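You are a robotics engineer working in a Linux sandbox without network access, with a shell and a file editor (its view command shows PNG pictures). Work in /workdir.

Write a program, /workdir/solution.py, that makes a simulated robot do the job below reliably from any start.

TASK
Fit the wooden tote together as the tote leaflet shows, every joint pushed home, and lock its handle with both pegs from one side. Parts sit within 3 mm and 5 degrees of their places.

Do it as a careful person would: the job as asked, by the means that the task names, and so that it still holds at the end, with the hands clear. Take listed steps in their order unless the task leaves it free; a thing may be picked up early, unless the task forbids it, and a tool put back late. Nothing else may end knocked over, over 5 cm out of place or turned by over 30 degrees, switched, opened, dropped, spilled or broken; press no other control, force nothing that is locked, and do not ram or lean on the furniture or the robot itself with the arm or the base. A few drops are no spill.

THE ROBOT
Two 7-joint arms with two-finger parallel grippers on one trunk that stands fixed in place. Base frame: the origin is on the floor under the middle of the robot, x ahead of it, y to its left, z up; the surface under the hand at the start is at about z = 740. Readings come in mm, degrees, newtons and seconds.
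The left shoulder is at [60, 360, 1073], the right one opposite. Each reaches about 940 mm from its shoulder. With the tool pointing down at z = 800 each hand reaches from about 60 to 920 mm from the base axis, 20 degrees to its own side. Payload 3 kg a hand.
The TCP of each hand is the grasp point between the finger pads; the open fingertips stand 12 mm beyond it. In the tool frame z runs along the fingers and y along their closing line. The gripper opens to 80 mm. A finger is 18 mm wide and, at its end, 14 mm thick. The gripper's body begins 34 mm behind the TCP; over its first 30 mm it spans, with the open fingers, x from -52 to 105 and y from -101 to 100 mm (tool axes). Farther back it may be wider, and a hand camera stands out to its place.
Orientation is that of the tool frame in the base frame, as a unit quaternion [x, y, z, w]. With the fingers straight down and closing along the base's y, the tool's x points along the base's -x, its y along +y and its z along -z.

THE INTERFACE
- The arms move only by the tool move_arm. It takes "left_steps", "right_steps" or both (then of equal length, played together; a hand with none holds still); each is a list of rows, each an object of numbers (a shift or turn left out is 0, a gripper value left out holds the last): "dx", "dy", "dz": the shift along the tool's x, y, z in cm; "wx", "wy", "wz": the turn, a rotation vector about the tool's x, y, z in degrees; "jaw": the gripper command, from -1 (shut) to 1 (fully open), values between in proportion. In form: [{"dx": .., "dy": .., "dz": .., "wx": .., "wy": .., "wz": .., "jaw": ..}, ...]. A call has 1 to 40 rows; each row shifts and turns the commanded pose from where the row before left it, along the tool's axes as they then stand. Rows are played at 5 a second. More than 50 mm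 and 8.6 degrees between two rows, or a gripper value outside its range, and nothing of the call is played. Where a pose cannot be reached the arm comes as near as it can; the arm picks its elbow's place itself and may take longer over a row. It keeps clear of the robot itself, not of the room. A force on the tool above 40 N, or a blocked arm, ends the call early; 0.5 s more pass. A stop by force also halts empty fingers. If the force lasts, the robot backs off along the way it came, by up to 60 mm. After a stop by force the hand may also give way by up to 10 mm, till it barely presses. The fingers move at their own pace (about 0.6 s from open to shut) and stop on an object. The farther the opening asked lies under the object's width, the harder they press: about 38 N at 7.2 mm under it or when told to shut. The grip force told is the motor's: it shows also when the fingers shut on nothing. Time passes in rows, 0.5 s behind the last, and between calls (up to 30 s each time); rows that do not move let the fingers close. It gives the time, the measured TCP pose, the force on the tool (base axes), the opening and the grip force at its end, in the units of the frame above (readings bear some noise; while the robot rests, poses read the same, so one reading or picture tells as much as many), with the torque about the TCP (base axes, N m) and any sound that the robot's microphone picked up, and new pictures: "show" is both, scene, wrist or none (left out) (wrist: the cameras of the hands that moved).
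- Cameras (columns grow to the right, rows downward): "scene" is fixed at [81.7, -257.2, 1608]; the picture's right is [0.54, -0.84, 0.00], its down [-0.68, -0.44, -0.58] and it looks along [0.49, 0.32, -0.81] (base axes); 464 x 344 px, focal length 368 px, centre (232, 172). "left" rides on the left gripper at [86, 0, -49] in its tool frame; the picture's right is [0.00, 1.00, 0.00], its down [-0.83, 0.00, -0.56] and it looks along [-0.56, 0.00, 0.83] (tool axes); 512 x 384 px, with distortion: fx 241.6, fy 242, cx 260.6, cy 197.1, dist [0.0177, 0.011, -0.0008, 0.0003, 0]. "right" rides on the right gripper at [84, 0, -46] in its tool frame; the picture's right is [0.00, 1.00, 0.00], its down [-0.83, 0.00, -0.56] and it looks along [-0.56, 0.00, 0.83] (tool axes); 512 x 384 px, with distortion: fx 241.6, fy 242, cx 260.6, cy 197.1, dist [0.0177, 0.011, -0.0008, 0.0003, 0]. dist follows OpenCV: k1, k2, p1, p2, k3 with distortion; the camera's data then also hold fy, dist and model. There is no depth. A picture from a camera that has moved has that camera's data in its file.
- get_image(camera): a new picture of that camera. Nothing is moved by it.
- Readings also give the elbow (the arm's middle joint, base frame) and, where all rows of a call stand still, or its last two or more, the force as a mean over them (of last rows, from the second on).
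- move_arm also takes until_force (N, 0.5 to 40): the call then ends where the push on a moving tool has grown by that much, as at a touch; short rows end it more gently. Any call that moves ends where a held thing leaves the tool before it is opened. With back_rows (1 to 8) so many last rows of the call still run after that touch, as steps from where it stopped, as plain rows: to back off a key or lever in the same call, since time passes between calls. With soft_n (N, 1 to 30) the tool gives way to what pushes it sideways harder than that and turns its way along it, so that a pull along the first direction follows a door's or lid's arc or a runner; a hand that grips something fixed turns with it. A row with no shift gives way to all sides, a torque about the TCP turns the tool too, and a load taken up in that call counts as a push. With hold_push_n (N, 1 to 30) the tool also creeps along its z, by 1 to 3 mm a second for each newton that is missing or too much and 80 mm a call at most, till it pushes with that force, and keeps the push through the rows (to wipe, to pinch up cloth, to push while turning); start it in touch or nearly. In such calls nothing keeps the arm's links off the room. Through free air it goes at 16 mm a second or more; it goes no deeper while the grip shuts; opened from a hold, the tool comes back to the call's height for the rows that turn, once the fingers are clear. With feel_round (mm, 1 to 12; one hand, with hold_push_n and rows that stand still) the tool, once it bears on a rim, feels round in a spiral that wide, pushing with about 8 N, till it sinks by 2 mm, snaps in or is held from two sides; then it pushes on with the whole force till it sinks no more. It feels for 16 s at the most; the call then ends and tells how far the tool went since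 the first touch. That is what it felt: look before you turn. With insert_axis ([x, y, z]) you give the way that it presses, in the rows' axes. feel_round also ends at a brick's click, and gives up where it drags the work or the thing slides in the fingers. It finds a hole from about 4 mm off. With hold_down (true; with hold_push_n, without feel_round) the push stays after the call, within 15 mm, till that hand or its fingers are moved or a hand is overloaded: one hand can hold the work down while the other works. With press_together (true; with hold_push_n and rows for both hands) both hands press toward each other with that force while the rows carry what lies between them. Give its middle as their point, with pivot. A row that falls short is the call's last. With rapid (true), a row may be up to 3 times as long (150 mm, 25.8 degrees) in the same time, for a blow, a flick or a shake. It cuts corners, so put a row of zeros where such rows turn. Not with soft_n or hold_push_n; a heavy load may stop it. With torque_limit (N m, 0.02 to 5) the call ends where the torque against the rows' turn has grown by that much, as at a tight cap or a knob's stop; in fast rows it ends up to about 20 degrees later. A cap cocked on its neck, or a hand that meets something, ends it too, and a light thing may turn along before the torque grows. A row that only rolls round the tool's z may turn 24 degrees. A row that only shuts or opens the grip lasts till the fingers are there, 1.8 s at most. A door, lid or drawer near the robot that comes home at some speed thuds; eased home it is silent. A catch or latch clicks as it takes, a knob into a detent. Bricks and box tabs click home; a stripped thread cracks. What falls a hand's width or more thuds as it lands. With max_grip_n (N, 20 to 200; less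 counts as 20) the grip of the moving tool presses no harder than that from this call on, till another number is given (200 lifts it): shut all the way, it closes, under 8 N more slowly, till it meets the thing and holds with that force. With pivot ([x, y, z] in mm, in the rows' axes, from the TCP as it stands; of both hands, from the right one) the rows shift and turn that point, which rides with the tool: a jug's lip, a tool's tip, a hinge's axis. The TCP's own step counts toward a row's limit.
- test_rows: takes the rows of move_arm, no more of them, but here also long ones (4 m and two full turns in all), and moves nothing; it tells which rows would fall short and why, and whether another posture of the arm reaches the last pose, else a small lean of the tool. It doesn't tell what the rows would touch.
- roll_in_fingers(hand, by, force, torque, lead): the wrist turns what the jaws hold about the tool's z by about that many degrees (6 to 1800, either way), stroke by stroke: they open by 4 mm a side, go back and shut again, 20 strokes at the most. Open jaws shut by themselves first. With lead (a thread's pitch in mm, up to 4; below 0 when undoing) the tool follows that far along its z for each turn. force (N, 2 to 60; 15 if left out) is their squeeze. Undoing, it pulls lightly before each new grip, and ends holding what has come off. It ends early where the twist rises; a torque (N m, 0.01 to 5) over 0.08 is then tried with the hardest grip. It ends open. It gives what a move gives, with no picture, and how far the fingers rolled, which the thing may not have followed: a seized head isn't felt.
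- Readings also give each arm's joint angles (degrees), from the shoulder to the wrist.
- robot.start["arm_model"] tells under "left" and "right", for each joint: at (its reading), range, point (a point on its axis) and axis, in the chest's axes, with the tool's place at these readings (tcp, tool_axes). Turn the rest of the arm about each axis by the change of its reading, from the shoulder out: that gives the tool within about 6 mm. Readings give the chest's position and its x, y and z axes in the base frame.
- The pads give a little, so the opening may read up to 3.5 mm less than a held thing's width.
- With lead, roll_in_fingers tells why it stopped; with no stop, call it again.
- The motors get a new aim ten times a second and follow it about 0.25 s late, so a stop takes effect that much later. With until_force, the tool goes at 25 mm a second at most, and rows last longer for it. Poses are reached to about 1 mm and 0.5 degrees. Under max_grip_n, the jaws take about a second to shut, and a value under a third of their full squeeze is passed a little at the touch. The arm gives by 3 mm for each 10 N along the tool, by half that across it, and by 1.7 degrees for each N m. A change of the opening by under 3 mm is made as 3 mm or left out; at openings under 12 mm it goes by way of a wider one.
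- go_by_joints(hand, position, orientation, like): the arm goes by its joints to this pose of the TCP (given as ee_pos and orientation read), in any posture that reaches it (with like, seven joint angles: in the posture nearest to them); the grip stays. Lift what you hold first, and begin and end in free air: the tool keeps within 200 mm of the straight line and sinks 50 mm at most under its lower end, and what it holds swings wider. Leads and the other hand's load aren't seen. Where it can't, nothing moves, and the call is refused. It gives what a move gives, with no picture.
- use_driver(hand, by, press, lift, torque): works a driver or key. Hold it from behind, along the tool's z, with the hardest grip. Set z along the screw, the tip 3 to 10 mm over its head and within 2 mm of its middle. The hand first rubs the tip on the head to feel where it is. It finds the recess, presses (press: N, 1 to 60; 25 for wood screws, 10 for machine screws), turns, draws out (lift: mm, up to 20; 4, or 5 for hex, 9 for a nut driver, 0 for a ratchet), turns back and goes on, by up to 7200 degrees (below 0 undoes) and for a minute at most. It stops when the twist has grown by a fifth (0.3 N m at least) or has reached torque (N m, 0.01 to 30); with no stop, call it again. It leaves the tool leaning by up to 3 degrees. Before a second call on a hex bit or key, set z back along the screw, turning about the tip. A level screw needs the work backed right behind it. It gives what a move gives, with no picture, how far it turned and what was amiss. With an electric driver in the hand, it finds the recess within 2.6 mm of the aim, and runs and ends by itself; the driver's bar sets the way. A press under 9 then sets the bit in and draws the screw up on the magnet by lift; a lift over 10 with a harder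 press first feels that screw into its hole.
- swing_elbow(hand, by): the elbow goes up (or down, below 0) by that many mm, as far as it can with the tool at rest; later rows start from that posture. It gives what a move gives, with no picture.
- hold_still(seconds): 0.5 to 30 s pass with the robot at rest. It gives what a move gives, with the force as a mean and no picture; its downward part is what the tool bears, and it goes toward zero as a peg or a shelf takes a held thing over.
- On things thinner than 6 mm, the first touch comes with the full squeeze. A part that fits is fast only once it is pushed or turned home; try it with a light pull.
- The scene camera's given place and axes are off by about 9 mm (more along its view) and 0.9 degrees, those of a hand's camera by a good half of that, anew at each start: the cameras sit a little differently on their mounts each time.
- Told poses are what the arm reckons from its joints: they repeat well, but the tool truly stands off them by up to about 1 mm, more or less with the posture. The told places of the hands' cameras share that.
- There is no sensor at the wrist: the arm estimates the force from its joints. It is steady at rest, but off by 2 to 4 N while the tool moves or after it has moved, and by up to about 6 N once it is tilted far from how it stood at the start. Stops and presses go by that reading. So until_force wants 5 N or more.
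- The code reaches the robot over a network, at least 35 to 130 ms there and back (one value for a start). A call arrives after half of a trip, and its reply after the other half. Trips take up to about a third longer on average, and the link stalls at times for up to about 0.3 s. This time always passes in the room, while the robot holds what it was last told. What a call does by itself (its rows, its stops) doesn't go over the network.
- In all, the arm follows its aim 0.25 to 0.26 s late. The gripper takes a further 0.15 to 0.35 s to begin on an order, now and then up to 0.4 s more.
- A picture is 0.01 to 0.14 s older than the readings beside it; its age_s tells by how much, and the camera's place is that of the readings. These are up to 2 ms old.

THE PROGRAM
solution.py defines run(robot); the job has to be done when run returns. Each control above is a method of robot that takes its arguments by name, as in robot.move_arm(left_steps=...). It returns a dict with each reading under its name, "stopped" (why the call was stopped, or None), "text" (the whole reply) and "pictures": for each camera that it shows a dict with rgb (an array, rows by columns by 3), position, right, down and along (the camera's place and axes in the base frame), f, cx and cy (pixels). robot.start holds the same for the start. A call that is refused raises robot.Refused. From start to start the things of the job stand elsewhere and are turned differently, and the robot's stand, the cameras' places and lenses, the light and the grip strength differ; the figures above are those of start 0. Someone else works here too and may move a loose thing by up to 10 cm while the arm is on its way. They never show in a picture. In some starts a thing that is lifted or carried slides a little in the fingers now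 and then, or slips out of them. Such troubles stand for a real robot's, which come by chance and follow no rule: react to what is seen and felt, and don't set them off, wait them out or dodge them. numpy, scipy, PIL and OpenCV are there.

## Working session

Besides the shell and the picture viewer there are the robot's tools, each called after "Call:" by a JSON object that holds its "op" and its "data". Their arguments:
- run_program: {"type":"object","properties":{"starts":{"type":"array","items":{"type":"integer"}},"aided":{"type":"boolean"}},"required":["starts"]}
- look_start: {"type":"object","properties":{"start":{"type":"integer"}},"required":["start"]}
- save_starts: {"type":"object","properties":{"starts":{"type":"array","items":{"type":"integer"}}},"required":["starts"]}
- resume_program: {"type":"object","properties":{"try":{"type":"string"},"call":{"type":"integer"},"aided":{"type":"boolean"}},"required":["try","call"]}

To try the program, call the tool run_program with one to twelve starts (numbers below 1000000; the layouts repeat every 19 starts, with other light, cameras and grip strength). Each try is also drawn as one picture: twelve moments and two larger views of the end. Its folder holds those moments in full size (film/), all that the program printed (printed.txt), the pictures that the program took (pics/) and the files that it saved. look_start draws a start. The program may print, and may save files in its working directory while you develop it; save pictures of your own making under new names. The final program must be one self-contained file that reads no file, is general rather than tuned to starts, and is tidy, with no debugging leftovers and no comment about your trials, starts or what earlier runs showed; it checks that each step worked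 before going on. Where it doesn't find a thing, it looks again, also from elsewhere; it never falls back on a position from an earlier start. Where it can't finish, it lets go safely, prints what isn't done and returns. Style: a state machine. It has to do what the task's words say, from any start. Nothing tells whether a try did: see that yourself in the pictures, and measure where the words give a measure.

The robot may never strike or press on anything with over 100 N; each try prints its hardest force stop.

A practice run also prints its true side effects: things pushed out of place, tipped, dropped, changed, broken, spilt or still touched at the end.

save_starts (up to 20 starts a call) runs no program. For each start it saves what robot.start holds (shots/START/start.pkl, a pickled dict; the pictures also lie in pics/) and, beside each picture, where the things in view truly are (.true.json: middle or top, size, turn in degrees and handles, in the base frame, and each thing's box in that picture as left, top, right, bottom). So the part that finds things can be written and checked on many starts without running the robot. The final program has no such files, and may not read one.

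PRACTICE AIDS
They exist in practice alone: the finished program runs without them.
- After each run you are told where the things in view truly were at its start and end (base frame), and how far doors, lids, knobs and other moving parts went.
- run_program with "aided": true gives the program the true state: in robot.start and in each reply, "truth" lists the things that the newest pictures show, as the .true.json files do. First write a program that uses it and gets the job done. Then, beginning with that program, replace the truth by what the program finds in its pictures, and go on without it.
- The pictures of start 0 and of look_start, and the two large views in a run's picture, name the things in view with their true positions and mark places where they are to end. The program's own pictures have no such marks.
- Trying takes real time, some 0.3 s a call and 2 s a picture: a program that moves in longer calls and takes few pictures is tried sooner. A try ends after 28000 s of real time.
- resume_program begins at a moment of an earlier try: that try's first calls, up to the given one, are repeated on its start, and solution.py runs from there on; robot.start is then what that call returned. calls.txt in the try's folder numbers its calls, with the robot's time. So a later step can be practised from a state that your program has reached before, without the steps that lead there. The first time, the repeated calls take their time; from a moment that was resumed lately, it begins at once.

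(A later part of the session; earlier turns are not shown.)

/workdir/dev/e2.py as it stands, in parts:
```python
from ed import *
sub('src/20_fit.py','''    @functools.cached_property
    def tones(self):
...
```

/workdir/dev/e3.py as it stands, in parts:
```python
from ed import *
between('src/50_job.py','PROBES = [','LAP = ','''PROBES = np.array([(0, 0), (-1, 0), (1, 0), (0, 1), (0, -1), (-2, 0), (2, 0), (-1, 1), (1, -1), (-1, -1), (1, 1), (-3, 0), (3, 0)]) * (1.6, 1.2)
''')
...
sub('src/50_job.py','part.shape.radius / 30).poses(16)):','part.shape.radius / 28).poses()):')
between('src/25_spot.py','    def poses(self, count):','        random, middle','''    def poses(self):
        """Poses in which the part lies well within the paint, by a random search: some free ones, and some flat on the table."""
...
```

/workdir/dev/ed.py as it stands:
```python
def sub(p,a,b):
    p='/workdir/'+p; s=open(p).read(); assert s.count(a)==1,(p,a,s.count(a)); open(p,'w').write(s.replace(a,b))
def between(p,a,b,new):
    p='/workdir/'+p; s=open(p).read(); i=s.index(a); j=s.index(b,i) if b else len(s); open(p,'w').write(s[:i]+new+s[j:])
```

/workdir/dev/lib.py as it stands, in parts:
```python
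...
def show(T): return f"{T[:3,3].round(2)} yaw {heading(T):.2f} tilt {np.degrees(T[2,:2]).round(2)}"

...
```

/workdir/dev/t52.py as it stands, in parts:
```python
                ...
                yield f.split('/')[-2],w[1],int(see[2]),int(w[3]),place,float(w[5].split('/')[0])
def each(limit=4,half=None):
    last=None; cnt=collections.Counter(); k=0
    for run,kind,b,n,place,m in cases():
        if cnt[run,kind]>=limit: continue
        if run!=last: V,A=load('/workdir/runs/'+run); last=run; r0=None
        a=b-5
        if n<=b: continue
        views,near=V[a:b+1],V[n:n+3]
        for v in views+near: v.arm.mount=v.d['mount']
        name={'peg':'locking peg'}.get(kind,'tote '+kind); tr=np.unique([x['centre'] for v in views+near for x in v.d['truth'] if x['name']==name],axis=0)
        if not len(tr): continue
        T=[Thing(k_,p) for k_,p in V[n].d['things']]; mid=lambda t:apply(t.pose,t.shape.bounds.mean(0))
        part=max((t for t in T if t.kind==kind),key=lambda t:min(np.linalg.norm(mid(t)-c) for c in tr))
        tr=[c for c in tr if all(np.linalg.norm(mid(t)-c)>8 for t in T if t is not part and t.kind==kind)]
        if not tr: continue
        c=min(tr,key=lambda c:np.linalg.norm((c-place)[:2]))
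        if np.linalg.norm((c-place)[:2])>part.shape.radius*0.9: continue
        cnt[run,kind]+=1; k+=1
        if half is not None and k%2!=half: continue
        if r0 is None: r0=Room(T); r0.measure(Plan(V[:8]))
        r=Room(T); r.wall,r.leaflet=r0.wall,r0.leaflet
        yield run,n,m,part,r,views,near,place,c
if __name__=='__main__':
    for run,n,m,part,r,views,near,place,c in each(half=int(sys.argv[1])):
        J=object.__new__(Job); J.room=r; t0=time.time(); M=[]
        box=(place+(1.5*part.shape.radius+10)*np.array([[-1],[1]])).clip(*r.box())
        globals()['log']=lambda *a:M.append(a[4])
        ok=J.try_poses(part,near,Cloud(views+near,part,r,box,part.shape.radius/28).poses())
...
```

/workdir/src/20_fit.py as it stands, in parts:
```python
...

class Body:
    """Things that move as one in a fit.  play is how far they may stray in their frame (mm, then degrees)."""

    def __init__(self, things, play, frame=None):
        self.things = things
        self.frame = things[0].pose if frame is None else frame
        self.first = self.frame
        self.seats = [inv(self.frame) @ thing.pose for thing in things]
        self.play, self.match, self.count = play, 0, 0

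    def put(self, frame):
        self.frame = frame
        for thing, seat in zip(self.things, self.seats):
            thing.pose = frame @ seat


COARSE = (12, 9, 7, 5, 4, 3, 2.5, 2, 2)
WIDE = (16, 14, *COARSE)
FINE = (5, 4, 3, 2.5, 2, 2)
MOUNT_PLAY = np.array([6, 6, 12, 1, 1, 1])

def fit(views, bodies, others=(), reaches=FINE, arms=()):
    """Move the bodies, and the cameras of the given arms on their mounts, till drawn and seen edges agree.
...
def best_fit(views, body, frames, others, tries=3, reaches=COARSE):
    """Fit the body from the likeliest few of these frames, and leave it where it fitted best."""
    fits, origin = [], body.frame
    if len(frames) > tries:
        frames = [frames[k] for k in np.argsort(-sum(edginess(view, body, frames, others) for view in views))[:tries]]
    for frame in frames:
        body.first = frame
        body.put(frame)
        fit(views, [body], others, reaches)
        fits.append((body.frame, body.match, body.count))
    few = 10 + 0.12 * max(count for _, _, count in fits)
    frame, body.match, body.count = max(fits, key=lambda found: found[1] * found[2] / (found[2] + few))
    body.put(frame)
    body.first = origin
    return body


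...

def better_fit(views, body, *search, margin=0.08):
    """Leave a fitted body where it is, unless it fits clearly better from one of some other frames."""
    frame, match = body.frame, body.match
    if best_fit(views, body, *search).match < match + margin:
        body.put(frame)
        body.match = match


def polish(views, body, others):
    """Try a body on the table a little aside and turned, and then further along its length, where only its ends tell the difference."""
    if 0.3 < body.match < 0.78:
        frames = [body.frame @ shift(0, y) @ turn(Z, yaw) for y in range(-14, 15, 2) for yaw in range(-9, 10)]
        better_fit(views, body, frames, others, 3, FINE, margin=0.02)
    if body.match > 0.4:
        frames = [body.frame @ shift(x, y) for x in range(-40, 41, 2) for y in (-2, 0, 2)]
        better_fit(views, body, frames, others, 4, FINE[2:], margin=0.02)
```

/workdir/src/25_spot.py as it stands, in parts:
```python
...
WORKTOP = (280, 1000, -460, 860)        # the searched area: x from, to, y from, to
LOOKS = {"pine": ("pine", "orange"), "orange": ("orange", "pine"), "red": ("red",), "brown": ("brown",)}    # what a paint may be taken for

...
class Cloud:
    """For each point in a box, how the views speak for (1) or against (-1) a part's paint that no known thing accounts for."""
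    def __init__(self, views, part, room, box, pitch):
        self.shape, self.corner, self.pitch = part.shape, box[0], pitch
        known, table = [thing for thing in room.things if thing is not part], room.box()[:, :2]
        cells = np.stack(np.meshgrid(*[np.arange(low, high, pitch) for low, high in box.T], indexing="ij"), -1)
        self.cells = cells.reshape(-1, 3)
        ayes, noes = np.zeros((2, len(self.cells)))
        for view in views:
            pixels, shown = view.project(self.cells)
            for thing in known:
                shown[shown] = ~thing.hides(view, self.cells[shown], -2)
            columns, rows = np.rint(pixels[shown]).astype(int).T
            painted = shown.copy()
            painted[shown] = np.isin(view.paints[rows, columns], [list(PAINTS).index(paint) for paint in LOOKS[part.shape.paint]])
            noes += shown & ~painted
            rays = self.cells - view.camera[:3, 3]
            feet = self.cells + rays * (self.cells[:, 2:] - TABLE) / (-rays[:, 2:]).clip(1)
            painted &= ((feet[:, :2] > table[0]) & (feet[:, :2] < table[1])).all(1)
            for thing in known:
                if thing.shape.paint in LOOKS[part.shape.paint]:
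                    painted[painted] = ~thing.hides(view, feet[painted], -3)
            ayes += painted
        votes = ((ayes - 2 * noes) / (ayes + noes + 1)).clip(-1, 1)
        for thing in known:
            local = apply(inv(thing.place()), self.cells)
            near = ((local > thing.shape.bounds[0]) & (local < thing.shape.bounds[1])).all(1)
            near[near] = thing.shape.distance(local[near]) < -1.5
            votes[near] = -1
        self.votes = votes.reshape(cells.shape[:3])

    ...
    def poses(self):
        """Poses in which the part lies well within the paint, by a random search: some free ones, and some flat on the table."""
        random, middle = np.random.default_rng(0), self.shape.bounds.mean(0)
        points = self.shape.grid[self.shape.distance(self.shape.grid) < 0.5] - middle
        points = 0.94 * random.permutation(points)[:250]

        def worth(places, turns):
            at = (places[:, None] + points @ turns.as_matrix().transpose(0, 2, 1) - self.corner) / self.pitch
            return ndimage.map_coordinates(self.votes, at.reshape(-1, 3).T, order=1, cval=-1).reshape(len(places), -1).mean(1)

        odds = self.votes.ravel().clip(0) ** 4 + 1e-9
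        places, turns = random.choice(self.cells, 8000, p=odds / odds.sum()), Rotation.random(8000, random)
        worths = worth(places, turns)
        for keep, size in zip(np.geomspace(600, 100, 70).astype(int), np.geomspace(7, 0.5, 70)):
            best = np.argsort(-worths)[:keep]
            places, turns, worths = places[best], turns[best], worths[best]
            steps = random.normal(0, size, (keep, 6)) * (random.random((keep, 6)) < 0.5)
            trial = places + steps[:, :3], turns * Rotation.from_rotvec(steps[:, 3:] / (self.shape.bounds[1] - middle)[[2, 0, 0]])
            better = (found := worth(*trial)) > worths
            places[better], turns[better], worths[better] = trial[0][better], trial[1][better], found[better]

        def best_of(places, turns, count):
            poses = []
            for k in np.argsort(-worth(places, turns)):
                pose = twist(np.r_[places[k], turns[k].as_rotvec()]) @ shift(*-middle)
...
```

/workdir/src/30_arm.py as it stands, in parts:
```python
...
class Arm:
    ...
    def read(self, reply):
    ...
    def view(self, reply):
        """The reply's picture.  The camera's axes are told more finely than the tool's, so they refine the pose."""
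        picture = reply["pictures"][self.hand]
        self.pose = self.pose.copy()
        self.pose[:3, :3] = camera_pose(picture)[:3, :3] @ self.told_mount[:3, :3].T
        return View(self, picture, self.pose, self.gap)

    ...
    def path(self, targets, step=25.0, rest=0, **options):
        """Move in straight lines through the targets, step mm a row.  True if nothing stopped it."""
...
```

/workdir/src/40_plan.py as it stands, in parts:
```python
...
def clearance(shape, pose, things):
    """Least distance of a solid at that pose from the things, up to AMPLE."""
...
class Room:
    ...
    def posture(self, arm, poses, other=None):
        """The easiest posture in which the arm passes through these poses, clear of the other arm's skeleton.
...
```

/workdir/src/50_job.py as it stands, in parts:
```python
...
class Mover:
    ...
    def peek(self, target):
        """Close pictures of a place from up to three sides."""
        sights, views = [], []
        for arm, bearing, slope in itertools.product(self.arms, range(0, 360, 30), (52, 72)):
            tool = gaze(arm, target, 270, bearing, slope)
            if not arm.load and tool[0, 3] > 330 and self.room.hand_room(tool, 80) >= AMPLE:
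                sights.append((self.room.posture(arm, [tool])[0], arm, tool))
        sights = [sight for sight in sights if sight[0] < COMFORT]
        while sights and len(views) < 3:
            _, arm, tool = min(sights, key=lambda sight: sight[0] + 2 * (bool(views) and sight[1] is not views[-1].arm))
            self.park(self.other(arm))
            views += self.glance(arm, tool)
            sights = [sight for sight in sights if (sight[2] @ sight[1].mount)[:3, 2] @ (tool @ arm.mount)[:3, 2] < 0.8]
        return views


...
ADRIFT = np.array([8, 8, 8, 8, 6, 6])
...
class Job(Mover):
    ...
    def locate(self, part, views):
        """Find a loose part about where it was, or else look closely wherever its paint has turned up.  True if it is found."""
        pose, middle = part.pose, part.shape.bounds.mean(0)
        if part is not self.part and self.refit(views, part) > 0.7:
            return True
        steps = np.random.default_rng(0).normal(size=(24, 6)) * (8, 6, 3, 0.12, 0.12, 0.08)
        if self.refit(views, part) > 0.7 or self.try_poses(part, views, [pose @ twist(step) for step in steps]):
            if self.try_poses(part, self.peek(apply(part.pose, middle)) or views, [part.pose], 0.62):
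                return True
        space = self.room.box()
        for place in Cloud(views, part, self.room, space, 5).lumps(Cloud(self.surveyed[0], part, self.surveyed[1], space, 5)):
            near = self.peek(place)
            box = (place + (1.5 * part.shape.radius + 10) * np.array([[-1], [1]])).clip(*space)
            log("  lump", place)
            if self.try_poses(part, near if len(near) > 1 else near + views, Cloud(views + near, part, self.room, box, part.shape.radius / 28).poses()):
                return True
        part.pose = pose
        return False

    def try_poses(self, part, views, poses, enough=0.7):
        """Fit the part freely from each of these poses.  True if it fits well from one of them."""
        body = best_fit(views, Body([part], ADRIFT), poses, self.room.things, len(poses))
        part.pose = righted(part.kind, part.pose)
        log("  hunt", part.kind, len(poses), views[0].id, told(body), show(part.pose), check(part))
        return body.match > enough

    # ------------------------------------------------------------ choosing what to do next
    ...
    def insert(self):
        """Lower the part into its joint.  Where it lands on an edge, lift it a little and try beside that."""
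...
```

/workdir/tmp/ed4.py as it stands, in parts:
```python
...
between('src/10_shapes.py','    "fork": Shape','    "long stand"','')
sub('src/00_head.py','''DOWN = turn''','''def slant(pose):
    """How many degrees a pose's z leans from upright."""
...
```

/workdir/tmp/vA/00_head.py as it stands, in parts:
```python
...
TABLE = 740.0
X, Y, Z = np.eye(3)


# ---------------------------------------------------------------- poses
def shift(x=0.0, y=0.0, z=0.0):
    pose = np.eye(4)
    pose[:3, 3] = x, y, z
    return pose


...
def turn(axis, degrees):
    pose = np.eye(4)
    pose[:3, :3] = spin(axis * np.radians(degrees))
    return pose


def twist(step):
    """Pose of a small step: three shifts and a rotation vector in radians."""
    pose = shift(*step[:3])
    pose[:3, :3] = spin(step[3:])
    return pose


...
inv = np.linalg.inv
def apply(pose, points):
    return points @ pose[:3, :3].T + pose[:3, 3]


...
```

```bash
cd /workdir/dev && sed -i "s/globals()\['log'\]=/sys.modules['lib'].log=/" t52.py && (export OMP_NUM_THREADS=1 OPENBLAS_NUM_THREADS=1; python t52.py 0 > ../tmp/h0.txt 2>&1 & python t52.py 1 > ../tmp/h1.txt 2>&1; wait); cat ../tmp/h0.txt ../tmp/h1.txt | sort
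```

```text
045_start78 peg 111 0.51 -> False m 0.50/177  [-46.4  10.3  78.7] 11
045_start78 peg 150 0.54 -> False m 0.55/153  [-47.9  16.9  93.8] 11
045_start78 peg 183 0.54 -> False m 0.54/204  [-45.5   6.3  77.8] 9
045_start78 peg 219 0.56 -> False m 0.56/169  [-40.3   3.   81.7] 9
046_start74 handle 81 0.68 -> True m 0.89/754  [0.3 0.9 0.5] 6
046_start74 handle 84 0.59 -> True m 0.92/756  [0.2 0.8 0.8] 5
046_start74 handle 96 0.65 -> True m 0.89/748  [0.3 0.9 0.4] 5
046_start74 handle 99 0.62 -> True m 0.91/755  [0.2 0.9 0.6] 5
046_start74 lid 62 0.94 -> True m 0.92/562  [ 0.6  0.9 -0.7] 9
047_start74 handle 14 0.89 -> True m 0.89/754  [0.1 0.9 0.5] 5
050_start101 handle 98 0.82 -> True m 0.82/895  [-0.4  0.6 -0.2] 5
050_start101 lid 80 0.89 -> True m 0.89/555  [ 0.1 -0.1 -1.1] 8
051_start108 handle 108 0.84 -> True m 0.84/638  [-0.7 -0.   1. ] 5
053_start108 handle 24 0.87 -> True m 0.87/771  [ 0.1  0.7 -0.3] 5
054_start117 side 25 0.9 -> True m 0.89/1105  [-0.8 -0.4 -0.1] 5
055_start120 lid 65 0.77 -> True m 0.77/585  [-0.5  0.2 -0.9] 9
055_start122 divider 57 0.46 -> False m 0.46/547  [-4.5 -6.  12.9] 7
055_start122 divider 72 0.5 -> False m 0.48/544  [-5.6 -6.5 14.8] 7
055_start122 divider 75 0.44 -> False m 0.44/511  [-7.5 -7.4 20.5] 7
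055_start122 divider 87 0.45 -> False m 0.45/538  [-5.5 -6.1 14.7] 7
055_start125 handle 74 0.94 -> True m 0.94/793  [ 0.6  0.5 -0.5] 5
```

```bash
cd /workdir && cat dev/ed.py && python - <<'E'
import sys; sys.path.insert(0,'dev')
from ed import sub
sub('src/25_spot.py','"brown": ("brown",)}','"brown": ("brown", "orange")}')
sub('src/25_spot.py','if thing.shape.paint in LOOKS[part.shape.paint]:','if set(LOOKS.get(thing.shape.paint, ())) & set(LOOKS[part.shape.paint]):')
E
cd dev; cat > t53.py <<'E'
from t52 import *
import lib
for run,n,m,part,r,views,near,place,c in each():
    if '122' not in run: continue
    box=(place+(1.5*part.shape.radius+10)*np.array([[-1],[1]])).clip(*r.box())
    poses=Cloud(views+near,part,r,box,part.shape.radius/28).poses()
    print(n,c)
    for p in poses[:12]:
        B=best_fit(near,Body([part],ADRIFT),[p],r.things,1); print('   ',apply(p,part.shape.bounds.mean(0)).round(0),show(p),'->',round(B.match,2),apply(part.pose,part.shape.bounds.mean(0)).round(0),show(part.pose))
    if n>=75: break
E
sed -i 's/^def each(limit=4,half=None):/def each(limit=4,half=None,only=""):/; s/if cnt\[run,kind\]>=limit: continue/if cnt[run,kind]>=limit or only not in run or "start78" in run: continue/' t52.py; sed -i 's/in each():/in each(only="122"):/' t53.py; python t53.py
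```

```text
def sub(p,a,b):
    p='/workdir/'+p; s=open(p).read(); assert s.count(a)==1,(p,a,s.count(a)); open(p,'w').write(s.replace(a,b))
def between(p,a,b,new):
    p='/workdir/'+p; s=open(p).read(); i=s.index(a); j=s.index(b,i) if b else len(s); open(p,'w').write(s[:i]+new+s[j:])
57 [695. 424. 770.]
    [697. 425. 773.] [687.11 399.76 780.03] yaw -26.12 tilt [-19.82 -51.64] -> 0.88 [696. 424. 769.] [682.86 399.52 770.18] yaw -27.84 tilt [-18.43 -54.2 ]
    [695. 424. 772.] [682.55 398.56 770.69] yaw 154.40 tilt [18.86 54.08] -> 0.89 [696. 424. 769.] [682.85 399.53 770.11] yaw 152.18 tilt [18.44 54.2 ]
    [699. 426. 776.] [691.21 401.88 787.41] yaw -27.52 tilt [-20.83 -47.65] -> 0.56 [697. 423. 775.] [687.08 398.55 782.75] yaw -27.90 tilt [-18.3  -51.93]
    [696. 424. 770.] [687.82 399.81 780.92] yaw -24.75 tilt [-15.27 -50.91] -> 0.69 [696. 424. 770.] [683.54 399.23 771.8 ] yaw -27.69 tilt [-16.93 -54.65]
    [696. 426. 772.] [685.5  401.97 781.9 ] yaw -30.82 tilt [-16.35 -51.26] -> 0.86 [696. 424. 769.] [682.91 399.42 770.49] yaw -27.96 tilt [-18.18 -54.27]
    [699. 426. 775.] [693.22 401.68 787.04] yaw 154.96 tilt [22.63 46.84] -> 0.54 [698. 423. 775.] [687.56 398.63 783.6 ] yaw 152.22 tilt [18.23 51.67]
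    [697. 424. 772.] [707.81 449.4  766.48] yaw -27.67 tilt [-19.94  52.43] -> 0.64 [696. 424. 769.] [708.28 449.34 767.68] yaw -27.84 tilt [-18.44  54.19]
    [699. 428. 775.] [695.7  404.6  789.81] yaw 157.71 tilt [20.3  44.14] -> 0.39 [700. 426. 776.] [692.27 401.66 787.73] yaw 153.81 tilt [18.51 48.83]
    [699. 427. 774.] [705.81 452.82 764.02] yaw -23.07 tilt [-20.92  49.36] -> 0.35 [698. 424. 774.] [708.23 449.54 766.35] yaw -26.61 tilt [-17.75  52.38]
    [699. 429. 775.] [690.01 406.04 788.21] yaw -30.23 tilt [-16.81 -47.33] -> 0.44 [698. 425. 775.] [689.48 400.6  785.31] yaw -27.37 tilt [-18.51 -50.28]
    [699. 425. 780.] [697.48 400.05 792.82] yaw 161.12 tilt [25.71 44.02] -> 0.4 [700. 425. 780.] [695.07 401.03 792.42] yaw 155.41 tilt [22.16 45.92]
    [698. 427. 765.] [684.49 402.97 766.95] yaw 149.07 tilt [13.67 55.53] -> 0.88 [696. 424. 769.] [682.86 399.53 770.12] yaw 152.17 tilt [18.44 54.2 ]
72 [695. 424. 770.]
    [695. 425. 772.] [684.53 400.3  779.45] yaw -27.43 tilt [-16.87 -52.44] -> 0.88 [696. 424. 769.] [682.91 399.34 770.22] yaw -27.90 tilt [-18.44 -54.19]
    [698. 426. 773.] [691.1  400.49 783.92] yaw 154.72 tilt [22.39 48.18] -> 0.54 [697. 424. 774.] [687.17 398.99 781.02] yaw 152.26 tilt [18.77 52.05]
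    [697. 422. 769.] [683.78 398.01 771.82] yaw 149.56 tilt [18.   54.19] -> 0.89 [696. 424. 769.] [682.9  399.34 770.19] yaw 152.11 tilt [18.44 54.19]
    [697. 426. 774.] [690.7  401.64 785.38] yaw -24.90 tilt [-19.64 -48.08] -> 0.55 [697. 424. 774.] [687.   398.94 781.41] yaw -27.89 tilt [-18.37 -52.16]
    [696. 426. 772.] [706.33 450.79 766.02] yaw -27.02 tilt [-19.67  52.39] -> 0.63 [696. 424. 769.] [708.37 449.14 767.77] yaw -27.87 tilt [-18.47  54.18]
    [696. 426. 772.] [706.26 450.92 765.8 ] yaw 152.65 tilt [ 20.1  -52.16] -> 0.64 [696. 424. 769.] [708.37 449.14 767.77] yaw 152.12 tilt [ 18.47 -54.18]
    [702. 425. 777.] [695.67 401.67 791.26] yaw -27.04 tilt [-20.89 -44.99] -> 0.47 [700. 425. 777.] [691.83 401.27 788.89] yaw -27.46 tilt [-18.66 -48.45]
    [700. 420. 779.] [693.73 393.67 784.93] yaw 159.23 tilt [26.68 49.05] -> 0.4 [701. 419. 778.] [692.74 392.75 784.48] yaw 156.24 tilt [23.33 50.36]
    [698. 428. 774.] [693.71 401.16 781.28] yaw 163.04 tilt [24.23 49.56] -> 0.42 [700. 425. 773.] [690.56 399.39 778.89] yaw 156.56 tilt [17.81 53.14]
    [697. 424. 768.] [683.2  399.93 769.02] yaw 150.27 tilt [13.53 55.66] -> 0.88 [696. 424. 769.] [682.9  399.34 770.19] yaw 152.10 tilt [18.44 54.19]
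    [699. 428. 771.] [707.37 452.73 760.85] yaw 153.86 tilt [ 18.46 -49.87] -> 0.44 [698. 424. 774.] [708.01 448.64 766.78] yaw 152.10 tilt [ 18.09 -52.24]
    [700. 427. 769.] [707.42 451.92 758.92] yaw -24.42 tilt [-18.89  49.93] -> 0.4 [699. 423. 774.] [709.14 447.91 766.58] yaw -27.92 tilt [-17.58  52.36]
75 [695. 424. 770.]
    [696. 425. 773.] [686.46 399.76 780.19] yaw -27.26 tilt [-20.56 -51.39] -> 0.9 [696. 424. 769.] [683.06 399.28 770.26] yaw -27.81 tilt [-18.58 -54.15]
    [697. 425. 770.] [685.17 399.83 774.29] yaw -28.22 tilt [-19.51 -53.11] -> 0.9 [696. 424. 769.] [683.06 399.28 770.24] yaw -27.80 tilt [-18.58 -54.15]
    [696. 425. 770.] [683.75 399.9  770.96] yaw 152.87 tilt [18.53 54.14] -> 0.91 [696. 424. 769.] [683.06 399.29 770.23] yaw 152.20 tilt [18.58 54.15]
    [696. 425. 772.] [684.09 399.76 776.99] yaw 152.07 tilt [17.35 53.59] -> 0.91 [696. 424. 769.] [683.06 399.28 770.25] yaw 152.20 tilt [18.58 54.15]
    [697. 426. 772.] [688.04 400.57 779.47] yaw 153.49 tilt [21.43 50.71] -> 0.9 [696. 424. 769.] [683.07 399.28 770.28] yaw 152.19 tilt [18.57 54.15]
    [698. 427. 774.] [690.68 402.39 784.79] yaw 153.89 tilt [20.31 48.38] -> 0.54 [698. 424. 774.] [687.   398.91 781.72] yaw 151.70 tilt [17.26 52.41]
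    [698. 422. 774.] [688.66 395.36 777.74] yaw -22.99 tilt [-24.48 -51.19] -> 0.91 [696. 424. 769.] [683.06 399.24 770.25] yaw -27.75 tilt [-18.59 -54.15]
    [698. 424. 776.] [691.53 398.47 784.73] yaw -24.31 tilt [-25.2  -48.06] -> 0.57 [697. 423. 775.] [687.15 398.34 782.45] yaw -27.77 tilt [-18.18 -52.12]
    [696. 426. 777.] [690.63 400.56 786.85] yaw 156.52 tilt [25.01 47.21] -> 0.55 [697. 424. 774.] [687.13 398.72 781.82] yaw 152.30 tilt [18.31 52.13]
    [696. 428. 774.] [688.78 403.39 785.64] yaw -24.76 tilt [-17.15 -49.22] -> 0.53 [697. 425. 773.] [686.31 399.93 777.6 ] yaw -26.87 tilt [-15.3  -54.24]
    [696. 424. 772.] [684.15 400.76 781.53] yaw -33.11 tilt [-18.52 -50.96] -> 0.9 [696. 424. 769.] [683.06 399.28 770.28] yaw -27.81 tilt [-18.57 -54.15]
    [698. 427. 776.] [692.29 403.98 790.09] yaw 151.74 tilt [21.53 44.35] -> 0.49 [699. 426. 775.] [689.81 401.38 785.19] yaw 152.39 tilt [18.15 50.04]
```

```bash
cd /workdir && python - <<'E'
import sys; sys.path.insert(0,'dev')
from ed import sub
sub('src/00_head.py','X, Y, Z = np.eye(3)\n','X, Y, Z = np.eye(3)\nRANDOM = np.random.default_rng(0)\n')
sub('src/25_spot.py','        random, middle = np.random.default_rng(0), self.shape.bounds.mean(0)\n','        middle = self.shape.bounds.mean(0)\n')
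s=open('src/25_spot.py').read()
s=s.replace('random.permutation','RANDOM.permutation').replace('random.choice','RANDOM.choice').replace('Rotation.random(8000, random)','Rotation.random(8000, RANDOM)').replace('random.normal(0, size, (keep, 6)) * (random.random(','RANDOM.normal(0, size, (keep, 6)) * (RANDOM.random(')
open('src/25_spot.py','w').write(s)
sub('src/50_job.py','''        steps = np.random.default_rng(0).normal(size=(24, 6)) * (8, 6, 3, 0.12, 0.12, 0.08)
''','''        steps = RANDOM.normal(size=(24, 6)) * (8, 6, 3, 0.12, 0.12, 0.08)
''')
sub('src/50_job.py','''self.room.things, len(poses))
        part.pose = righted''','''self.room.things, len(poses))
        for size in (1, 0.7, 0.4):
            if 0.4 < body.match < 0.78:
                shake(views, body, self.room.things, size)
        part.pose = righted''')
sub('src/20_fit.py','''def polish(''','''def shake(views, body, others, size):
    """Try a loose body in random poses near its own, and turned over in each way about its middle."""
    middle = shift(*body.things[0].shape.bounds.mean(0))
    steps = RANDOM.normal(0, size, (1500, 6)) * (8, 8, 8, 0.2, 0.2, 0.2)
    better_fit(views, body, [body.frame @ middle @ twist(step) @ inv(middle) for step in steps], others, 8, margin=0.01)
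    better_fit(views, body, [body.frame @ middle @ turn(axis, 180) @ inv(middle) for axis in (X, Y, Z)], others, margin=0.01)


def polish(''')
sub('src/50_job.py','sights.append((self.room.posture(arm, [tool])[0], arm, tool))','sights.append((self.room.posture(arm, [tool])[0] + RANDOM.random(), arm, tool))')
E
grep -n 'random' src/*.py | cut -c1-160
cd dev; cat > t53.py <<'E'
from t52 import *
import lib
LOOKS['brown']=('brown',)
for run,n,m,part,r,views,near,place,c in each(only='122',half=int(sys.argv[1])):
  for rep in range(2):
    J=object.__new__(Job); J.room=r; t0=time.time(); M=[]
    box=(place+(1.5*part.shape.radius+10)*np.array([[-1],[1]])).clip(*r.box())
    lib.log=lambda *a:M.append(a[4])
    ok=J.try_poses(part,near,Cloud(views+near,part,r,box,part.shape.radius/28).poses())
    print(run,part.kind,n,m,'->',ok,M[-1].split('[')[0],(c-apply(part.pose,part.shape.bounds.mean(0))).round(1),round(time.time()-t0),flush=True)
E
export OMP_NUM_THREADS=1 OPENBLAS_NUM_THREADS=1; python t53.py 0 & python t53.py 1; wait
```

```text
src/00_head.py:20:RANDOM = np.random.default_rng(0)
src/20_fit.py:260:    """Try a loose body in random poses near its own, and turned over in each way about its middle."""
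src/25_spot.py:126:        """Poses in which the part lies well within the paint, by a random search: some free ones, and some flat on the table."""
src/25_spot.py:136:        places, turns = RANDOM.choice(self.cells, 8000, p=odds / odds.sum()), Rotation.random(8000, RANDOM)
src/25_spot.py:141:            steps = RANDOM.normal(0, size, (keep, 6)) * (RANDOM.random((keep, 6)) < 0.5)
src/50_job.py:94:                sights.append((self.room.posture(arm, [tool])[0] + RANDOM.random(), arm, tool))
055_start122 divider 72 0.5 -> True m 0.89/603  [-0.6 -0.3  1. ] 8
055_start122 divider 57 0.46 -> True m 0.89/592  [-0.6 -0.5  1. ] 8
055_start122 divider 72 0.5 -> True m 0.89/603  [-0.6 -0.3  1. ] 8
055_start122 divider 57 0.46 -> True m 0.89/592  [-0.6 -0.5  1. ] 8
055_start122 divider 75 0.44 -> True m 0.90/587  [-0.8 -0.2  0.9] 7
055_start122 divider 87 0.45 -> True m 0.88/591  [-0.7 -0.2  1.1] 8
055_start122 divider 75 0.44 -> True m 0.90/587  [-0.8 -0.2  0.9] 7
055_start122 divider 87 0.45 -> True m 0.89/591  [-0.6 -0.2  1. ] 8
```

```bash
cd /workdir/dev && python - <<'E'
s=open('t52.py').read()
s=s.replace('def each(limit=4,half=None,only=""):','def each(limit=4,half=None,only="",false=False):').replace('if np.linalg.norm((c-place)[:2])>part.shape.radius*0.9: continue','if (np.linalg.norm((c-place)[:2])>part.shape.radius*0.9)!=false and not (false and "start78" in run): continue').replace(' or "start78" in run: continue',' or ("start78" in run and not false): continue').replace('each(half=int(sys.argv[1]))','each(6,half=int(sys.argv[1]),false=len(sys.argv)>2)')
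open('t52.py','w').write(s)
E
(export OMP_NUM_THREADS=1 OPENBLAS_NUM_THREADS=1; (python t52.py 0 f; python t52.py 0) > ../tmp/h0.txt 2>&1 & (python t52.py 1 f; python t52.py 1) > ../tmp/h1.txt 2>&1; wait); cat ../tmp/h0.txt ../tmp/h1.txt | sort
```

```text
045_start78 peg 111 0.51 -> False m 0.62/127  [-49.2  35.5  76.4] 12
045_start78 peg 114 0.57 -> True m 0.86/55  [-206.8  -92.2  121.2] 12
045_start78 peg 117 0.38 -> False m 0.40/300  [-318.5  559.3   94.9] 8
045_start78 peg 93 0.54 -> True m 0.93/44  [-198.6 -107.   132.1] 11
045_start78 peg 96 0.54 -> False m 0.53/154  [-41.    7.6  87.9] 12
045_start78 peg 99 0.36 -> False m 0.46/320  [-254.9  505.8  127.1] 13
046_start74 handle 102 0.46 -> False m 0.39/523  [ -0.8 103.7 -28.9] 4
046_start74 handle 111 0.66 -> True m 0.88/754  [0.2 1.  0.5] 7
046_start74 handle 114 0.58 -> True m 0.90/757  [0.2 0.8 0.8] 5
046_start74 handle 117 0.37 -> False m 0.49/354  [  3.   82.9 -24.1] 6
046_start74 handle 132 0.35 -> False m 0.50/341  [ -8.1  98.6 -13.4] 6
046_start74 handle 81 0.68 -> True m 0.89/754  [0.3 0.9 0.5] 7
046_start74 handle 84 0.59 -> True m 0.92/756  [0.2 0.8 0.8] 6
046_start74 handle 87 0.38 -> False m 0.39/409  [ 30.4 -92.1 -35.6] 7
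046_start74 handle 96 0.65 -> True m 0.89/748  [0.3 0.9 0.4] 6
046_start74 handle 99 0.62 -> True m 0.91/755  [0.2 0.9 0.6] 5
046_start74 lid 62 0.94 -> True m 0.91/562  [ 0.6  0.9 -0.7] 11
047_start74 handle 14 0.89 -> True m 0.89/755  [0.1 0.9 0.5] 6
050_start101 handle 98 0.82 -> True m 0.81/895  [-0.4  0.6 -0.2] 6
050_start101 lid 62 0.44 -> True m 0.88/578  [-0.  -0.4 -0.7] 11
050_start101 lid 65 0.39 -> True m 0.86/561  [ 0.3 -0.1 -0.8] 13
050_start101 lid 68 0.27 -> False m 0.26/561  [49.7 14.  -4. ] 9
050_start101 lid 77 0.44 -> True m 0.87/576  [ 0.3 -0.4 -1.1] 10
050_start101 lid 80 0.89 -> True m 0.90/555  [ 0.1 -0.1 -1.1] 9
051_start108 handle 108 0.84 -> True m 0.85/639  [-0.7 -0.   1. ] 5
053_start108 handle 24 0.87 -> True m 0.87/771  [ 0.1  0.7 -0.3] 5
054_start117 side 25 0.9 -> True m 0.90/1105  [-0.8 -0.4 -0.1] 5
055_start120 lid 65 0.77 -> True m 0.76/585  [-0.5  0.2 -0.9] 13
055_start122 divider 102 0.45 -> True m 0.89/594  [-0.6 -0.3  1. ] 8
055_start122 divider 105 0.48 -> True m 0.91/587  [-0.7 -0.2  0.8] 8
055_start122 divider 54 0.56 -> True m 0.99/87  [ 22.9 185.5  28. ] 9
055_start122 divider 57 0.46 -> True m 0.89/592  [-0.6 -0.5  1. ] 8
055_start122 divider 60 0.49 -> False m 0.67/97  [ 21.3 183.2  -1.7] 10
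055_start122 divider 69 0.57 -> True m 0.85/151  [ 20.3 182.8  20.1] 8
055_start122 divider 72 0.5 -> True m 0.89/603  [-0.6 -0.3  1. ] 8
055_start122 divider 75 0.44 -> True m 0.91/587  [-0.8 -0.2  0.9] 8
055_start122 divider 84 0.53 -> True m 0.72/196  [ 12.3 174.9  -8.5] 10
055_start122 divider 87 0.45 -> True m 0.88/591  [-0.7 -0.2  1.1] 8
055_start122 divider 90 0.48 -> False m 0.58/142  [ 22.7 179.  -21.9] 11
055_start122 divider 99 0.57 -> True m 0.70/155  [ 21. 181.   3.] 11
055_start125 handle 74 0.94 -> True m 0.94/793  [ 0.6  0.5 -0.5] 6
```

```bash
cd /workdir && python - <<'E'
import sys; sys.path.insert(0,'dev')
from ed import sub,between
between('src/20_fit.py','def better_fit(','def polish(','''def better_fit(views, body, *search, margin=0.08, least=0):
    """Leave a fitted body where it is, unless it fits clearly better from one of some other frames, with least edge points in view."""
    frame, match, count = body.frame, body.match, body.count
    if best_fit(views, body, *search).match < match + margin or body.count < least:
        body.put(frame)
        body.match, body.count = match, count


def shake(views, body, others):
    """Try a loose body that fits only halfway in random poses near its own, and turned over about its middle."""
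    middle, least = shift(*body.things[0].shape.bounds.mean(0)), 0.8 * body.count
    for size in (1, 0.7, 0.4):
        jolts = [twist(step) for step in RANDOM.normal(0, size, (1500, 6)) * (8, 8, 8, 0.2, 0.2, 0.2)]
        for moves in (jolts, [turn(axis, 180) for axis in (X, Y, Z)]) if 0.4 < body.match < 0.78 else ():
            better_fit(views, body, [body.frame @ middle @ move @ inv(middle) for move in moves], others, 8, margin=0.01, least=least)


''')
sub('src/50_job.py','''        for size in (1, 0.7, 0.4):
            if 0.4 < body.match < 0.78:
                shake(views, body, self.room.things, size)
''','''        shake(views, body, self.room.things)
''')
E
cd dev; (export OMP_NUM_THREADS=1 OPENBLAS_NUM_THREADS=1; (python t52.py 0 f; python t53.py 0) > ../tmp/h0.txt 2>&1 & (python t52.py 1 f; python t53.py 1) > ../tmp/h1.txt 2>&1; wait); cat ../tmp/h0.txt ../tmp/h1.txt | sort
```

```text
045_start78 peg 111 0.51 -> False m 0.62/126  [-49.2  35.5  76.4] 11
045_start78 peg 114 0.57 -> True m 0.70/128  [-205.3 -100.2   96.8] 12
045_start78 peg 117 0.38 -> False m 0.40/300  [-318.5  559.3   94.9] 8
045_start78 peg 93 0.54 -> True m 0.93/44  [-198.6 -107.   132.1] 10
045_start78 peg 96 0.54 -> False m 0.53/155  [-41.    7.6  87.9] 11
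045_start78 peg 99 0.36 -> False m 0.47/322  [-255.   505.9  126.8] 12
046_start74 handle 102 0.46 -> False m 0.52/525  [ 19.5  69.6 -42.9] 6
046_start74 handle 117 0.37 -> False m 0.54/305  [  6.3  62.9 -24.9] 5
046_start74 handle 132 0.35 -> False m 0.52/389  [ 20.6  86.9 -45.5] 5
046_start74 handle 87 0.38 -> False m 0.51/402  [ 20.4 -84.2 -13.8] 8
050_start101 lid 62 0.44 -> True m 0.88/577  [-0.  -0.4 -0.7] 11
050_start101 lid 65 0.39 -> True m 0.86/561  [ 0.3 -0.2 -0.9] 13
050_start101 lid 68 0.27 -> False m 0.26/565  [48.9 14.5 -3.6] 8
050_start101 lid 77 0.44 -> True m 0.87/577  [ 0.3 -0.4 -1.1] 9
055_start122 divider 54 0.56 -> False m 0.69/181  [ 21.  183.9  19.4] 10
055_start122 divider 57 0.46 -> True m 0.89/591  [-0.6 -0.5  1. ] 9
055_start122 divider 57 0.46 -> True m 0.89/591  [-0.6 -0.5  1. ] 9
055_start122 divider 60 0.49 -> True m 0.74/163  [ 14.2 174.4   4.1] 10
055_start122 divider 69 0.57 -> True m 0.72/204  [ 21.2 184.5  14.9] 11
055_start122 divider 72 0.5 -> True m 0.89/603  [-0.6 -0.3  1. ] 9
055_start122 divider 72 0.5 -> True m 0.89/603  [-0.6 -0.3  1. ] 9
055_start122 divider 75 0.44 -> True m 0.91/587  [-0.8 -0.2  0.9] 9
055_start122 divider 75 0.44 -> True m 0.91/587  [-0.8 -0.2  0.9] 9
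055_start122 divider 84 0.53 -> True m 0.70/195  [ 13.3 175.9 -13.1] 11
055_start122 divider 87 0.45 -> True m 0.88/591  [-0.7 -0.2  1.1] 9
055_start122 divider 87 0.45 -> True m 0.88/591  [-0.7 -0.2  1.1] 9
055_start122 divider 90 0.48 -> False m 0.60/262  [  3.8 171.2 -33.3] 11
055_start122 divider 99 0.57 -> True m 0.71/164  [ 18.7 182.3  22.1] 11
```

```bash
cd /workdir && python - <<'E'
import sys; sys.path.insert(0,'dev')
from ed import sub,between
between('src/20_fit.py','def better_fit(','def polish(','''def better_fit(views, body, *search, margin=0.08):
    """Leave a fitted body where it is, unless it fits clearly better from one of some other frames."""
    frame, match = body.frame, body.match
    if best_fit(views, body, *search).match < match + margin:
        body.put(frame)
        body.match = match


def shake(views, body, others):
    """Try a loose body that fits only halfway in random poses near its own, and turned over about its middle."""
    middle = shift(*body.things[0].shape.bounds.mean(0))
    for size in (1, 0.7, 0.4):
        jolts = [twist(step) for step in RANDOM.normal(0, size, (1500, 6)) * (8, 8, 8, 0.2, 0.2, 0.2)]
        for moves in (jolts, [turn(axis, 180) for axis in (X, Y, Z)]) if 0.4 < body.match < 0.78 else ():
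            better_fit(views, body, [body.frame @ middle @ move @ inv(middle) for move in moves], others, 8, margin=0.01)


''')
sub('src/20_fit.py','''class Body:
    """Things that move as one in a fit.  play is how far they may stray in their frame (mm, then degrees)."""

    def __init__(self, things, play, frame=None):
        self.things = things
''','''class Body:
    """Things that move as one in a fit.  play is how far they may stray in their frame (mm, then degrees)."""

    def __init__(self, things, play, frame=None, solids=()):
        self.things, self.solids = things, solids
''')
sub('src/20_fit.py','''            thing.pose = frame @ seat

''','''            thing.pose = frame @ seat

    def possible(self):
        """False if it has sunk into one of the given solids."""
        return all(clearance(thing.shape, thing.pose, self.solids) > -3.5 for thing in self.things)

''')
sub('src/20_fit.py','fits.append((body.frame, body.match, body.count))','fits.append((body.frame, body.match * body.possible(), body.count))')
sub('src/50_job.py','''        shake(views, body, self.room.things)
''','''        if free:
            shake(views, body, self.room.things)
''')
sub('src/50_job.py','''    def try_poses(self, part, views, poses, enough=0.7):
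        """Fit the part freely from each of these poses.  True if it fits well from one of them."""
        body = best_fit(views, Body([part], ADRIFT), poses, self.room.things, len(poses))
''','''    def try_poses(self, part, views, poses, enough=0.7, free=False):
        """Fit the part from each of these poses; if it lies free, it can't be within another thing.  True if it fits well."""
        solids = [thing for thing in self.room.things if free and thing is not part and thing.holder is None]
        body = best_fit(views, Body([part], ADRIFT, solids=solids), poses, self.room.things, len(poses))
''')
sub('src/50_job.py','''            if self.try_poses(part, near if len(near) > 1 else near + views, Cloud(views + near, part, self.room, box, part.shape.radius / 28).poses()):
''','''            poses = Cloud(views + near, part, self.room, box, part.shape.radius / 28).poses()
            if self.try_poses(part, near if len(near) > 1 else near + views, poses, free=True):
''')
E
cd dev; sed -i 's/\.poses())$/.poses(),free=True)/' t52.py t53.py; (export OMP_NUM_THREADS=1 OPENBLAS_NUM_THREADS=1; (python t52.py 0 f; python t52.py 0) > ../tmp/h0.txt 2>&1 & (python t52.py 1 f; python t52.py 1) > ../tmp/h1.txt 2>&1; wait); cat ../tmp/h0.txt ../tmp/h1.txt | sort
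```

```text
045_start78 peg 111 0.51 -> False m 0.62/127  [-49.2  35.5  76.4] 11
045_start78 peg 114 0.57 -> True m 0.70/132  [-205.3 -100.2   96.8] 12
045_start78 peg 117 0.38 -> False m 0.40/300  [-318.5  559.3   94.9] 8
045_start78 peg 93 0.54 -> False m 0.67/136  [-213.5  -89.8   98.8] 12
045_start78 peg 96 0.54 -> False m 0.53/154  [-41.    7.6  87.9] 11
045_start78 peg 99 0.36 -> False m 0.47/324  [-255.   505.9  126.8] 13
046_start74 handle 102 0.46 -> False m 0.52/525  [ 19.5  69.6 -42.9] 7
046_start74 handle 111 0.66 -> True m 0.88/686  [0.2 1.  0.5] 7
046_start74 handle 114 0.58 -> True m 0.90/756  [0.2 0.8 0.8] 6
046_start74 handle 117 0.37 -> False m 0.54/305  [  6.3  62.9 -24.9] 5
046_start74 handle 132 0.35 -> False m 0.52/386  [ 20.6  86.9 -45.5] 6
046_start74 handle 81 0.68 -> True m 0.89/754  [0.3 0.9 0.5] 7
046_start74 handle 84 0.59 -> True m 0.92/756  [0.2 0.8 0.8] 6
046_start74 handle 87 0.38 -> False m 0.51/390  [ 20.4 -84.2 -13.8] 8
046_start74 handle 96 0.65 -> True m 0.89/748  [0.3 0.9 0.4] 6
046_start74 handle 99 0.62 -> True m 0.91/755  [0.2 0.9 0.6] 6
046_start74 lid 62 0.94 -> True m 0.91/562  [ 0.6  0.9 -0.7] 11
047_start74 handle 14 0.89 -> True m 0.89/755  [0.1 0.9 0.5] 7
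050_start101 handle 98 0.82 -> True m 0.81/895  [-0.4  0.6 -0.2] 6
050_start101 lid 62 0.44 -> True m 0.88/577  [-0.  -0.4 -0.7] 9
050_start101 lid 65 0.39 -> True m 0.86/561  [ 0.3 -0.2 -0.9] 11
050_start101 lid 68 0.27 -> False m 0.26/565  [48.9 14.5 -3.6] 8
050_start101 lid 77 0.44 -> True m 0.87/576  [ 0.3 -0.4 -1.1] 9
050_start101 lid 80 0.89 -> True m 0.89/555  [ 0.1 -0.1 -1.1] 10
051_start108 handle 108 0.84 -> True m 0.86/707  [-0.6 -0.   0.9] 6
053_start108 handle 24 0.87 -> True m 0.87/771  [ 0.1  0.7 -0.3] 6
054_start117 side 25 0.9 -> True m 0.89/1105  [-0.8 -0.4 -0.1] 6
055_start120 lid 65 0.77 -> True m 0.77/585  [-0.5  0.2 -0.9] 13
055_start122 divider 102 0.45 -> True m 0.89/594  [-0.6 -0.3  1. ] 8
055_start122 divider 105 0.48 -> True m 0.90/587  [-0.7 -0.2  0.8] 8
055_start122 divider 54 0.56 -> False m 0.00/274  [ 14.4 175.5 -15.5] 10
055_start122 divider 57 0.46 -> True m 0.89/592  [-0.6 -0.4  1. ] 8
055_start122 divider 60 0.49 -> False m 0.00/216  [ 14.5 172.3 -30.4] 9
055_start122 divider 69 0.57 -> False m 0.00/235  [  3.4 180.1   3.6] 10
055_start122 divider 72 0.5 -> True m 0.89/603  [-0.6 -0.3  1. ] 8
055_start122 divider 75 0.44 -> True m 0.91/587  [-0.8 -0.2  0.9] 8
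055_start122 divider 84 0.53 -> False m 0.00/204  [ 12.  175.2  -8.5] 10
055_start122 divider 87 0.45 -> True m 0.88/591  [-0.7 -0.2  1.1] 9
055_start122 divider 90 0.48 -> False m 0.00/146  [  7.2 179.5 -21.5] 10
055_start122 divider 99 0.57 -> False m 0.22/268  [ -79.1  145.8 -130.8] 10
055_start125 handle 74 0.94 -> True m 0.88/861  [ 0.6  0.4 -0.6] 6
```

```bash
cd /workdir && python - <<'E'
import sys; sys.path.insert(0,'dev')
from ed import sub
sub('src/50_job.py','        return body.match > enough\n','        return body.match > enough + 8 * free / max(body.count, 1)\n')
E
grep -m1 -B14 -A6 'Trouble' runs/055_start126/log.txt | cut -c1-200; echo; grep -m1 -B42 -A24 'Trouble' runs/055_start127/log.txt | cut -c1-170
```

```text
     [ 0.   0.  24.3] [-0.77 -0.11 24.11] [-0.4 -0.6 -0.1] -0.2
     [ 0.  0. 19.] [-0.91  0.07 18.91] [ 0.2 -0.3  0.4] 0.1
     [ 0.  0. 10.] [-0.56  0.4   9.4 ] [ 0.3 -0.7  0.8] -0.2
== release t=397.8 real=540
== check t=401.2 real=542
  tote m 0.88/948 [ 0.1  0.4  0.3 -0.1 -0.1 -0. ] true-est [-0.3 -0.5 -0.3]
  seated 65 m 0.99/92 [-0.  -0.2 -0.3 -0.3  0.2 -0. ] true-est [0.1 0.2 0. ] short -0.1 
== choose t=402.2 real=543
choose lid left 0.0 ((0, 0, 22), 315, 0, 0, 0) 0
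== fetch t=402.2 real=544
  see lid 67 m 0.91/396 [ 0.3 -0.  -0.2 -0.1  0.  -0.1] true-est [ 0.1  0.3 -0. ]
  see lid 68 m 0.81/592 [ 0.  0.  0.  0. -0. -0.] true-est [ 0.2 -0.1 -0.3]
  gap 20.7 [ 1.1 -0.9  1. ]
    STOP left stopped in row 4 (left hand): the held thing left the tool; the commanded pose is now the measured one
Trouble: the lid slipped out of the fingers
== recover t=420.7 real=557
LOST lid [718.3 164.4 808.2] yaw 71.04 tilt [-0.16  0.03] from [718.81 164.09 745.81] yaw -63.98 tilt [ 0.03 -0.08]
== search t=430.1 real=562
  find floor m 0.86/4757 [ 0.  0.  0. -0.  0. -0.] true-est [-0.2 -0.9  0.5]
  find long stand m 0.88/1429 [-0.  0. -0.  0. -0. -0.] 
  find short stand m 0.93/1914 [-0.  0.  0.  0.  0. -0.] true-est [1.2 1.  0.4]

  in hand 88 m 0.75/104 [-1.   0.2 -0.   0.  -2.2 -0.4] 16.8
  tote m 0.74/394 [-0.6 -0.1 -0.4 -0.8  0.3  0.1] true-est [ 0.4 -0.9  0.4]
  hold 3.5 [492.55 142.13 906.88] yaw -86.25 tilt [-46.95   0.  ]
  bears 13.7 [-4.4 -2.7 28.7] 0.3
  fork 89 m 0.76/120 [ 0.8  0.7 -0.   0.  -0.  -0.1]
  in hand 90 m 0.79/104 [-0.7  0.3 -0.1  0.  -2.9 -0.3] 16.8
  askew [-0.08 -0.93  0.77 -0.07  0.8   0.02]
  in hand 91 m 0.80/104 [-0.7  0.3 -0.1  0.  -3.2 -0.3] 16.8
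  askew [-0.08  0.43 -0.41 -0.06  0.26  0.05]
    from [ 0.32 -0.63 66.11]
== pin t=689.3 real=873
     [ 0.  0. 67.] [ 0.32 -0.19 67.49] [-1.3  0.7  0.4] 0.7
     [ 0.  0. 65.] [ 0.42  0.2  65.55] [-1.   0.2 -0. ] 0.5
     [ 0.  0. 63.] [ 0.22 -0.4  63.55] [-0.8 -0.1 -0.7] 0.2
     [ 0.  0. 61.] [ 0.3   0.15 62.25] [-0.1 -0.6 -0.6] 1.0
     [ 0.  0. 59.] [ 0.51 -0.11 60.01] [-0.4 -1.3 -0.7] 0.7
     [ 0.  0. 57.] [ 0.22 -0.73 57.65] [ 0.  -0.9 -0.3] 0.5
     [ 0.   0.  53.5] [ 0.02 -0.42 53.96] [ 0.5 -1.6 -0.6] 0.2
     [ 0.  0. 50.] [ 0.12 -0.47 50.99] [-0.  -0.3 -0.3] 0.9
     [ 0.   0.  46.5] [ 0.52 -0.72 47.19] [-1.4 -0.8 -0.8] 0.3
     [ 0.  0. 43.] [-0.18 -0.35 43.59] [-0.9 -1.1 -1.3] -0.0
     [ 0.   0.  39.5] [ 0.12 -0.4  40.62] [-0.1 -1.6 -1.3] 0.5
     [ 0.  0. 36.] [-0.28 -0.34 37.1 ] [ 0.1 -1.2 -1. ] 0.6
     [ 0.   0.  32.5] [ 0.42 -0.09 32.96] [-0.6 -0.8 -0.4] 0.3
     [ 0.  0. 29.] [-0.18 -0.39 29.8 ] [-0.7 -2.1  0.2] 0.9
     [ 0.   0.  25.5] [-0.11 -0.53 26.58] [-0.  -1.3 -1.3] 0.5
     [ 0.  0. 22.] [-0.08 -0.41 23.09] [ 0.2 -0.1 -0.7] 0.7
     [ 0.   0.  18.5] [ 0.19 -0.41 19.54] [-0.7  0.5 -0.2] 0.9
     [ 0.  0. 15.] [ 0.28 -0.3  15.68] [ 0.  -0.2  1.2] 1.3
     [ 0.   0.  11.5] [-0.41 -0.4  12.69] [-0.2 -1.7  1.7] 2.0
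     [0. 0. 8.] [-0.11 -0.37  9.67] [ 0.8 -0.9 -0.1] 1.6
     [0.  0.  4.5] [-0.62 -0.26  5.81] [-0.9 -1.2 -0.6] 1.0
     [0. 0. 1.] [-0.1  -0.02  2.57] [-1.1 -0.8 -1.2] 1.0
     [ 0.  0. -1.] [-0.17 -0.29  0.35] [-1.9  1.2 -1.5] 0.6
     [ 0.  0. -3.] [-0.1  -0.19 -0.57] [-1.2 -0.6  3.1] 3.9
     [ 0.  0. -5.] [-0.04 -0.21 -0.9 ] [ 1.  -1.7  7.5] 7.7
     [ 0.   0.  -1.9] [-0.4  -0.24 -0.65] [-0.2  0.6 -0.4] 1.1
== release t=722.0 real=929
== check t=733.6 real=938
  tote m 0.79/817 [-0.1  0.2 -0.4 -0.1 -0.   0.1] true-est [-0.3  0.2  0.4]
  fork 92 m 0.84/212 [-0.3  0.   0.  -0.  -0.  -0.1]
  seated 92 m 0.54/43 [-0.  0.  0.  0.  0.  0.] true-est [ 2.4 -2.  -0.7] short 0.3 TRUE short -0 end [ 1.   0.3 -0. ]
Trouble: the peg is not seen in its joint
== recover t=734.7 real=940
== search t=743.9 real=944
  find floor m 0.81/5432 [-0.  0.  0. -0.  0.  0.] true-est [-0.9  0.   0.8]
  find long stand m 0.87/1263 [-0.  0.  0.  0.  0.  0.] 
  find short stand m 0.93/1734 [0. 0. 0. 0. 0. 0.] true-est [-0.2  0.1  1.3]
  find peg rest m 0.87/647 [-0.  -0.2 -0.1  0.   0.  -0.1] true-est [-0.2 -0.1  0.2]
  see peg 98 m 0.80/199 [ 1.8  0.2 -1.4 -0.  -1.   1.2] true-est [ 0.3 -0.7  0. ]
  hunt peg 1 99 m 0.85/133 [-0.3 -0.3  0.9 -0.   3.9 -2.7] [597.43 251.31 877.47] yaw -57.92 tilt [-2.94 -0.1 ] true-est [ 1.6 -0.3  0.7]
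== choose t=800.1 real=982
== press t=800.1 real=982
  press left
  hold 1.6 [495.45 150.42 906.55] yaw -116.44 tilt [-19.74   0.13]
  bears 16.7 [-4.5 -4.2 30.3] 1.8
    STOP left stopped in row 7 (left hand): the force on the tool changed by as much as was asked; the commanded pose now lies on the row's line, as far along as th
    pressed [-0.3  -0.24  0.14] [-0.6  3.2  2.5]
== check t=842.3 real=1014
  tote m 0.76/864 [-0.4  0.7 -0.5  0.   0.   0. ] true-est [-0.1 -0.3  0.5]
  fork 102 m 0.86/212 [-0.6 -0.  -0.  -0.  -0.   0. ]
  seated 102 m 0.71/35 [-0.  0.  0.  0.  0. -0.] true-est [ 1.1 -1.6 -1.4] short -1.2 TRUE short -0 end [1.5 0.1 0. ]
== choose t=843.3 real=1015
== finish t=843.3 real=1015
END 848.5
```

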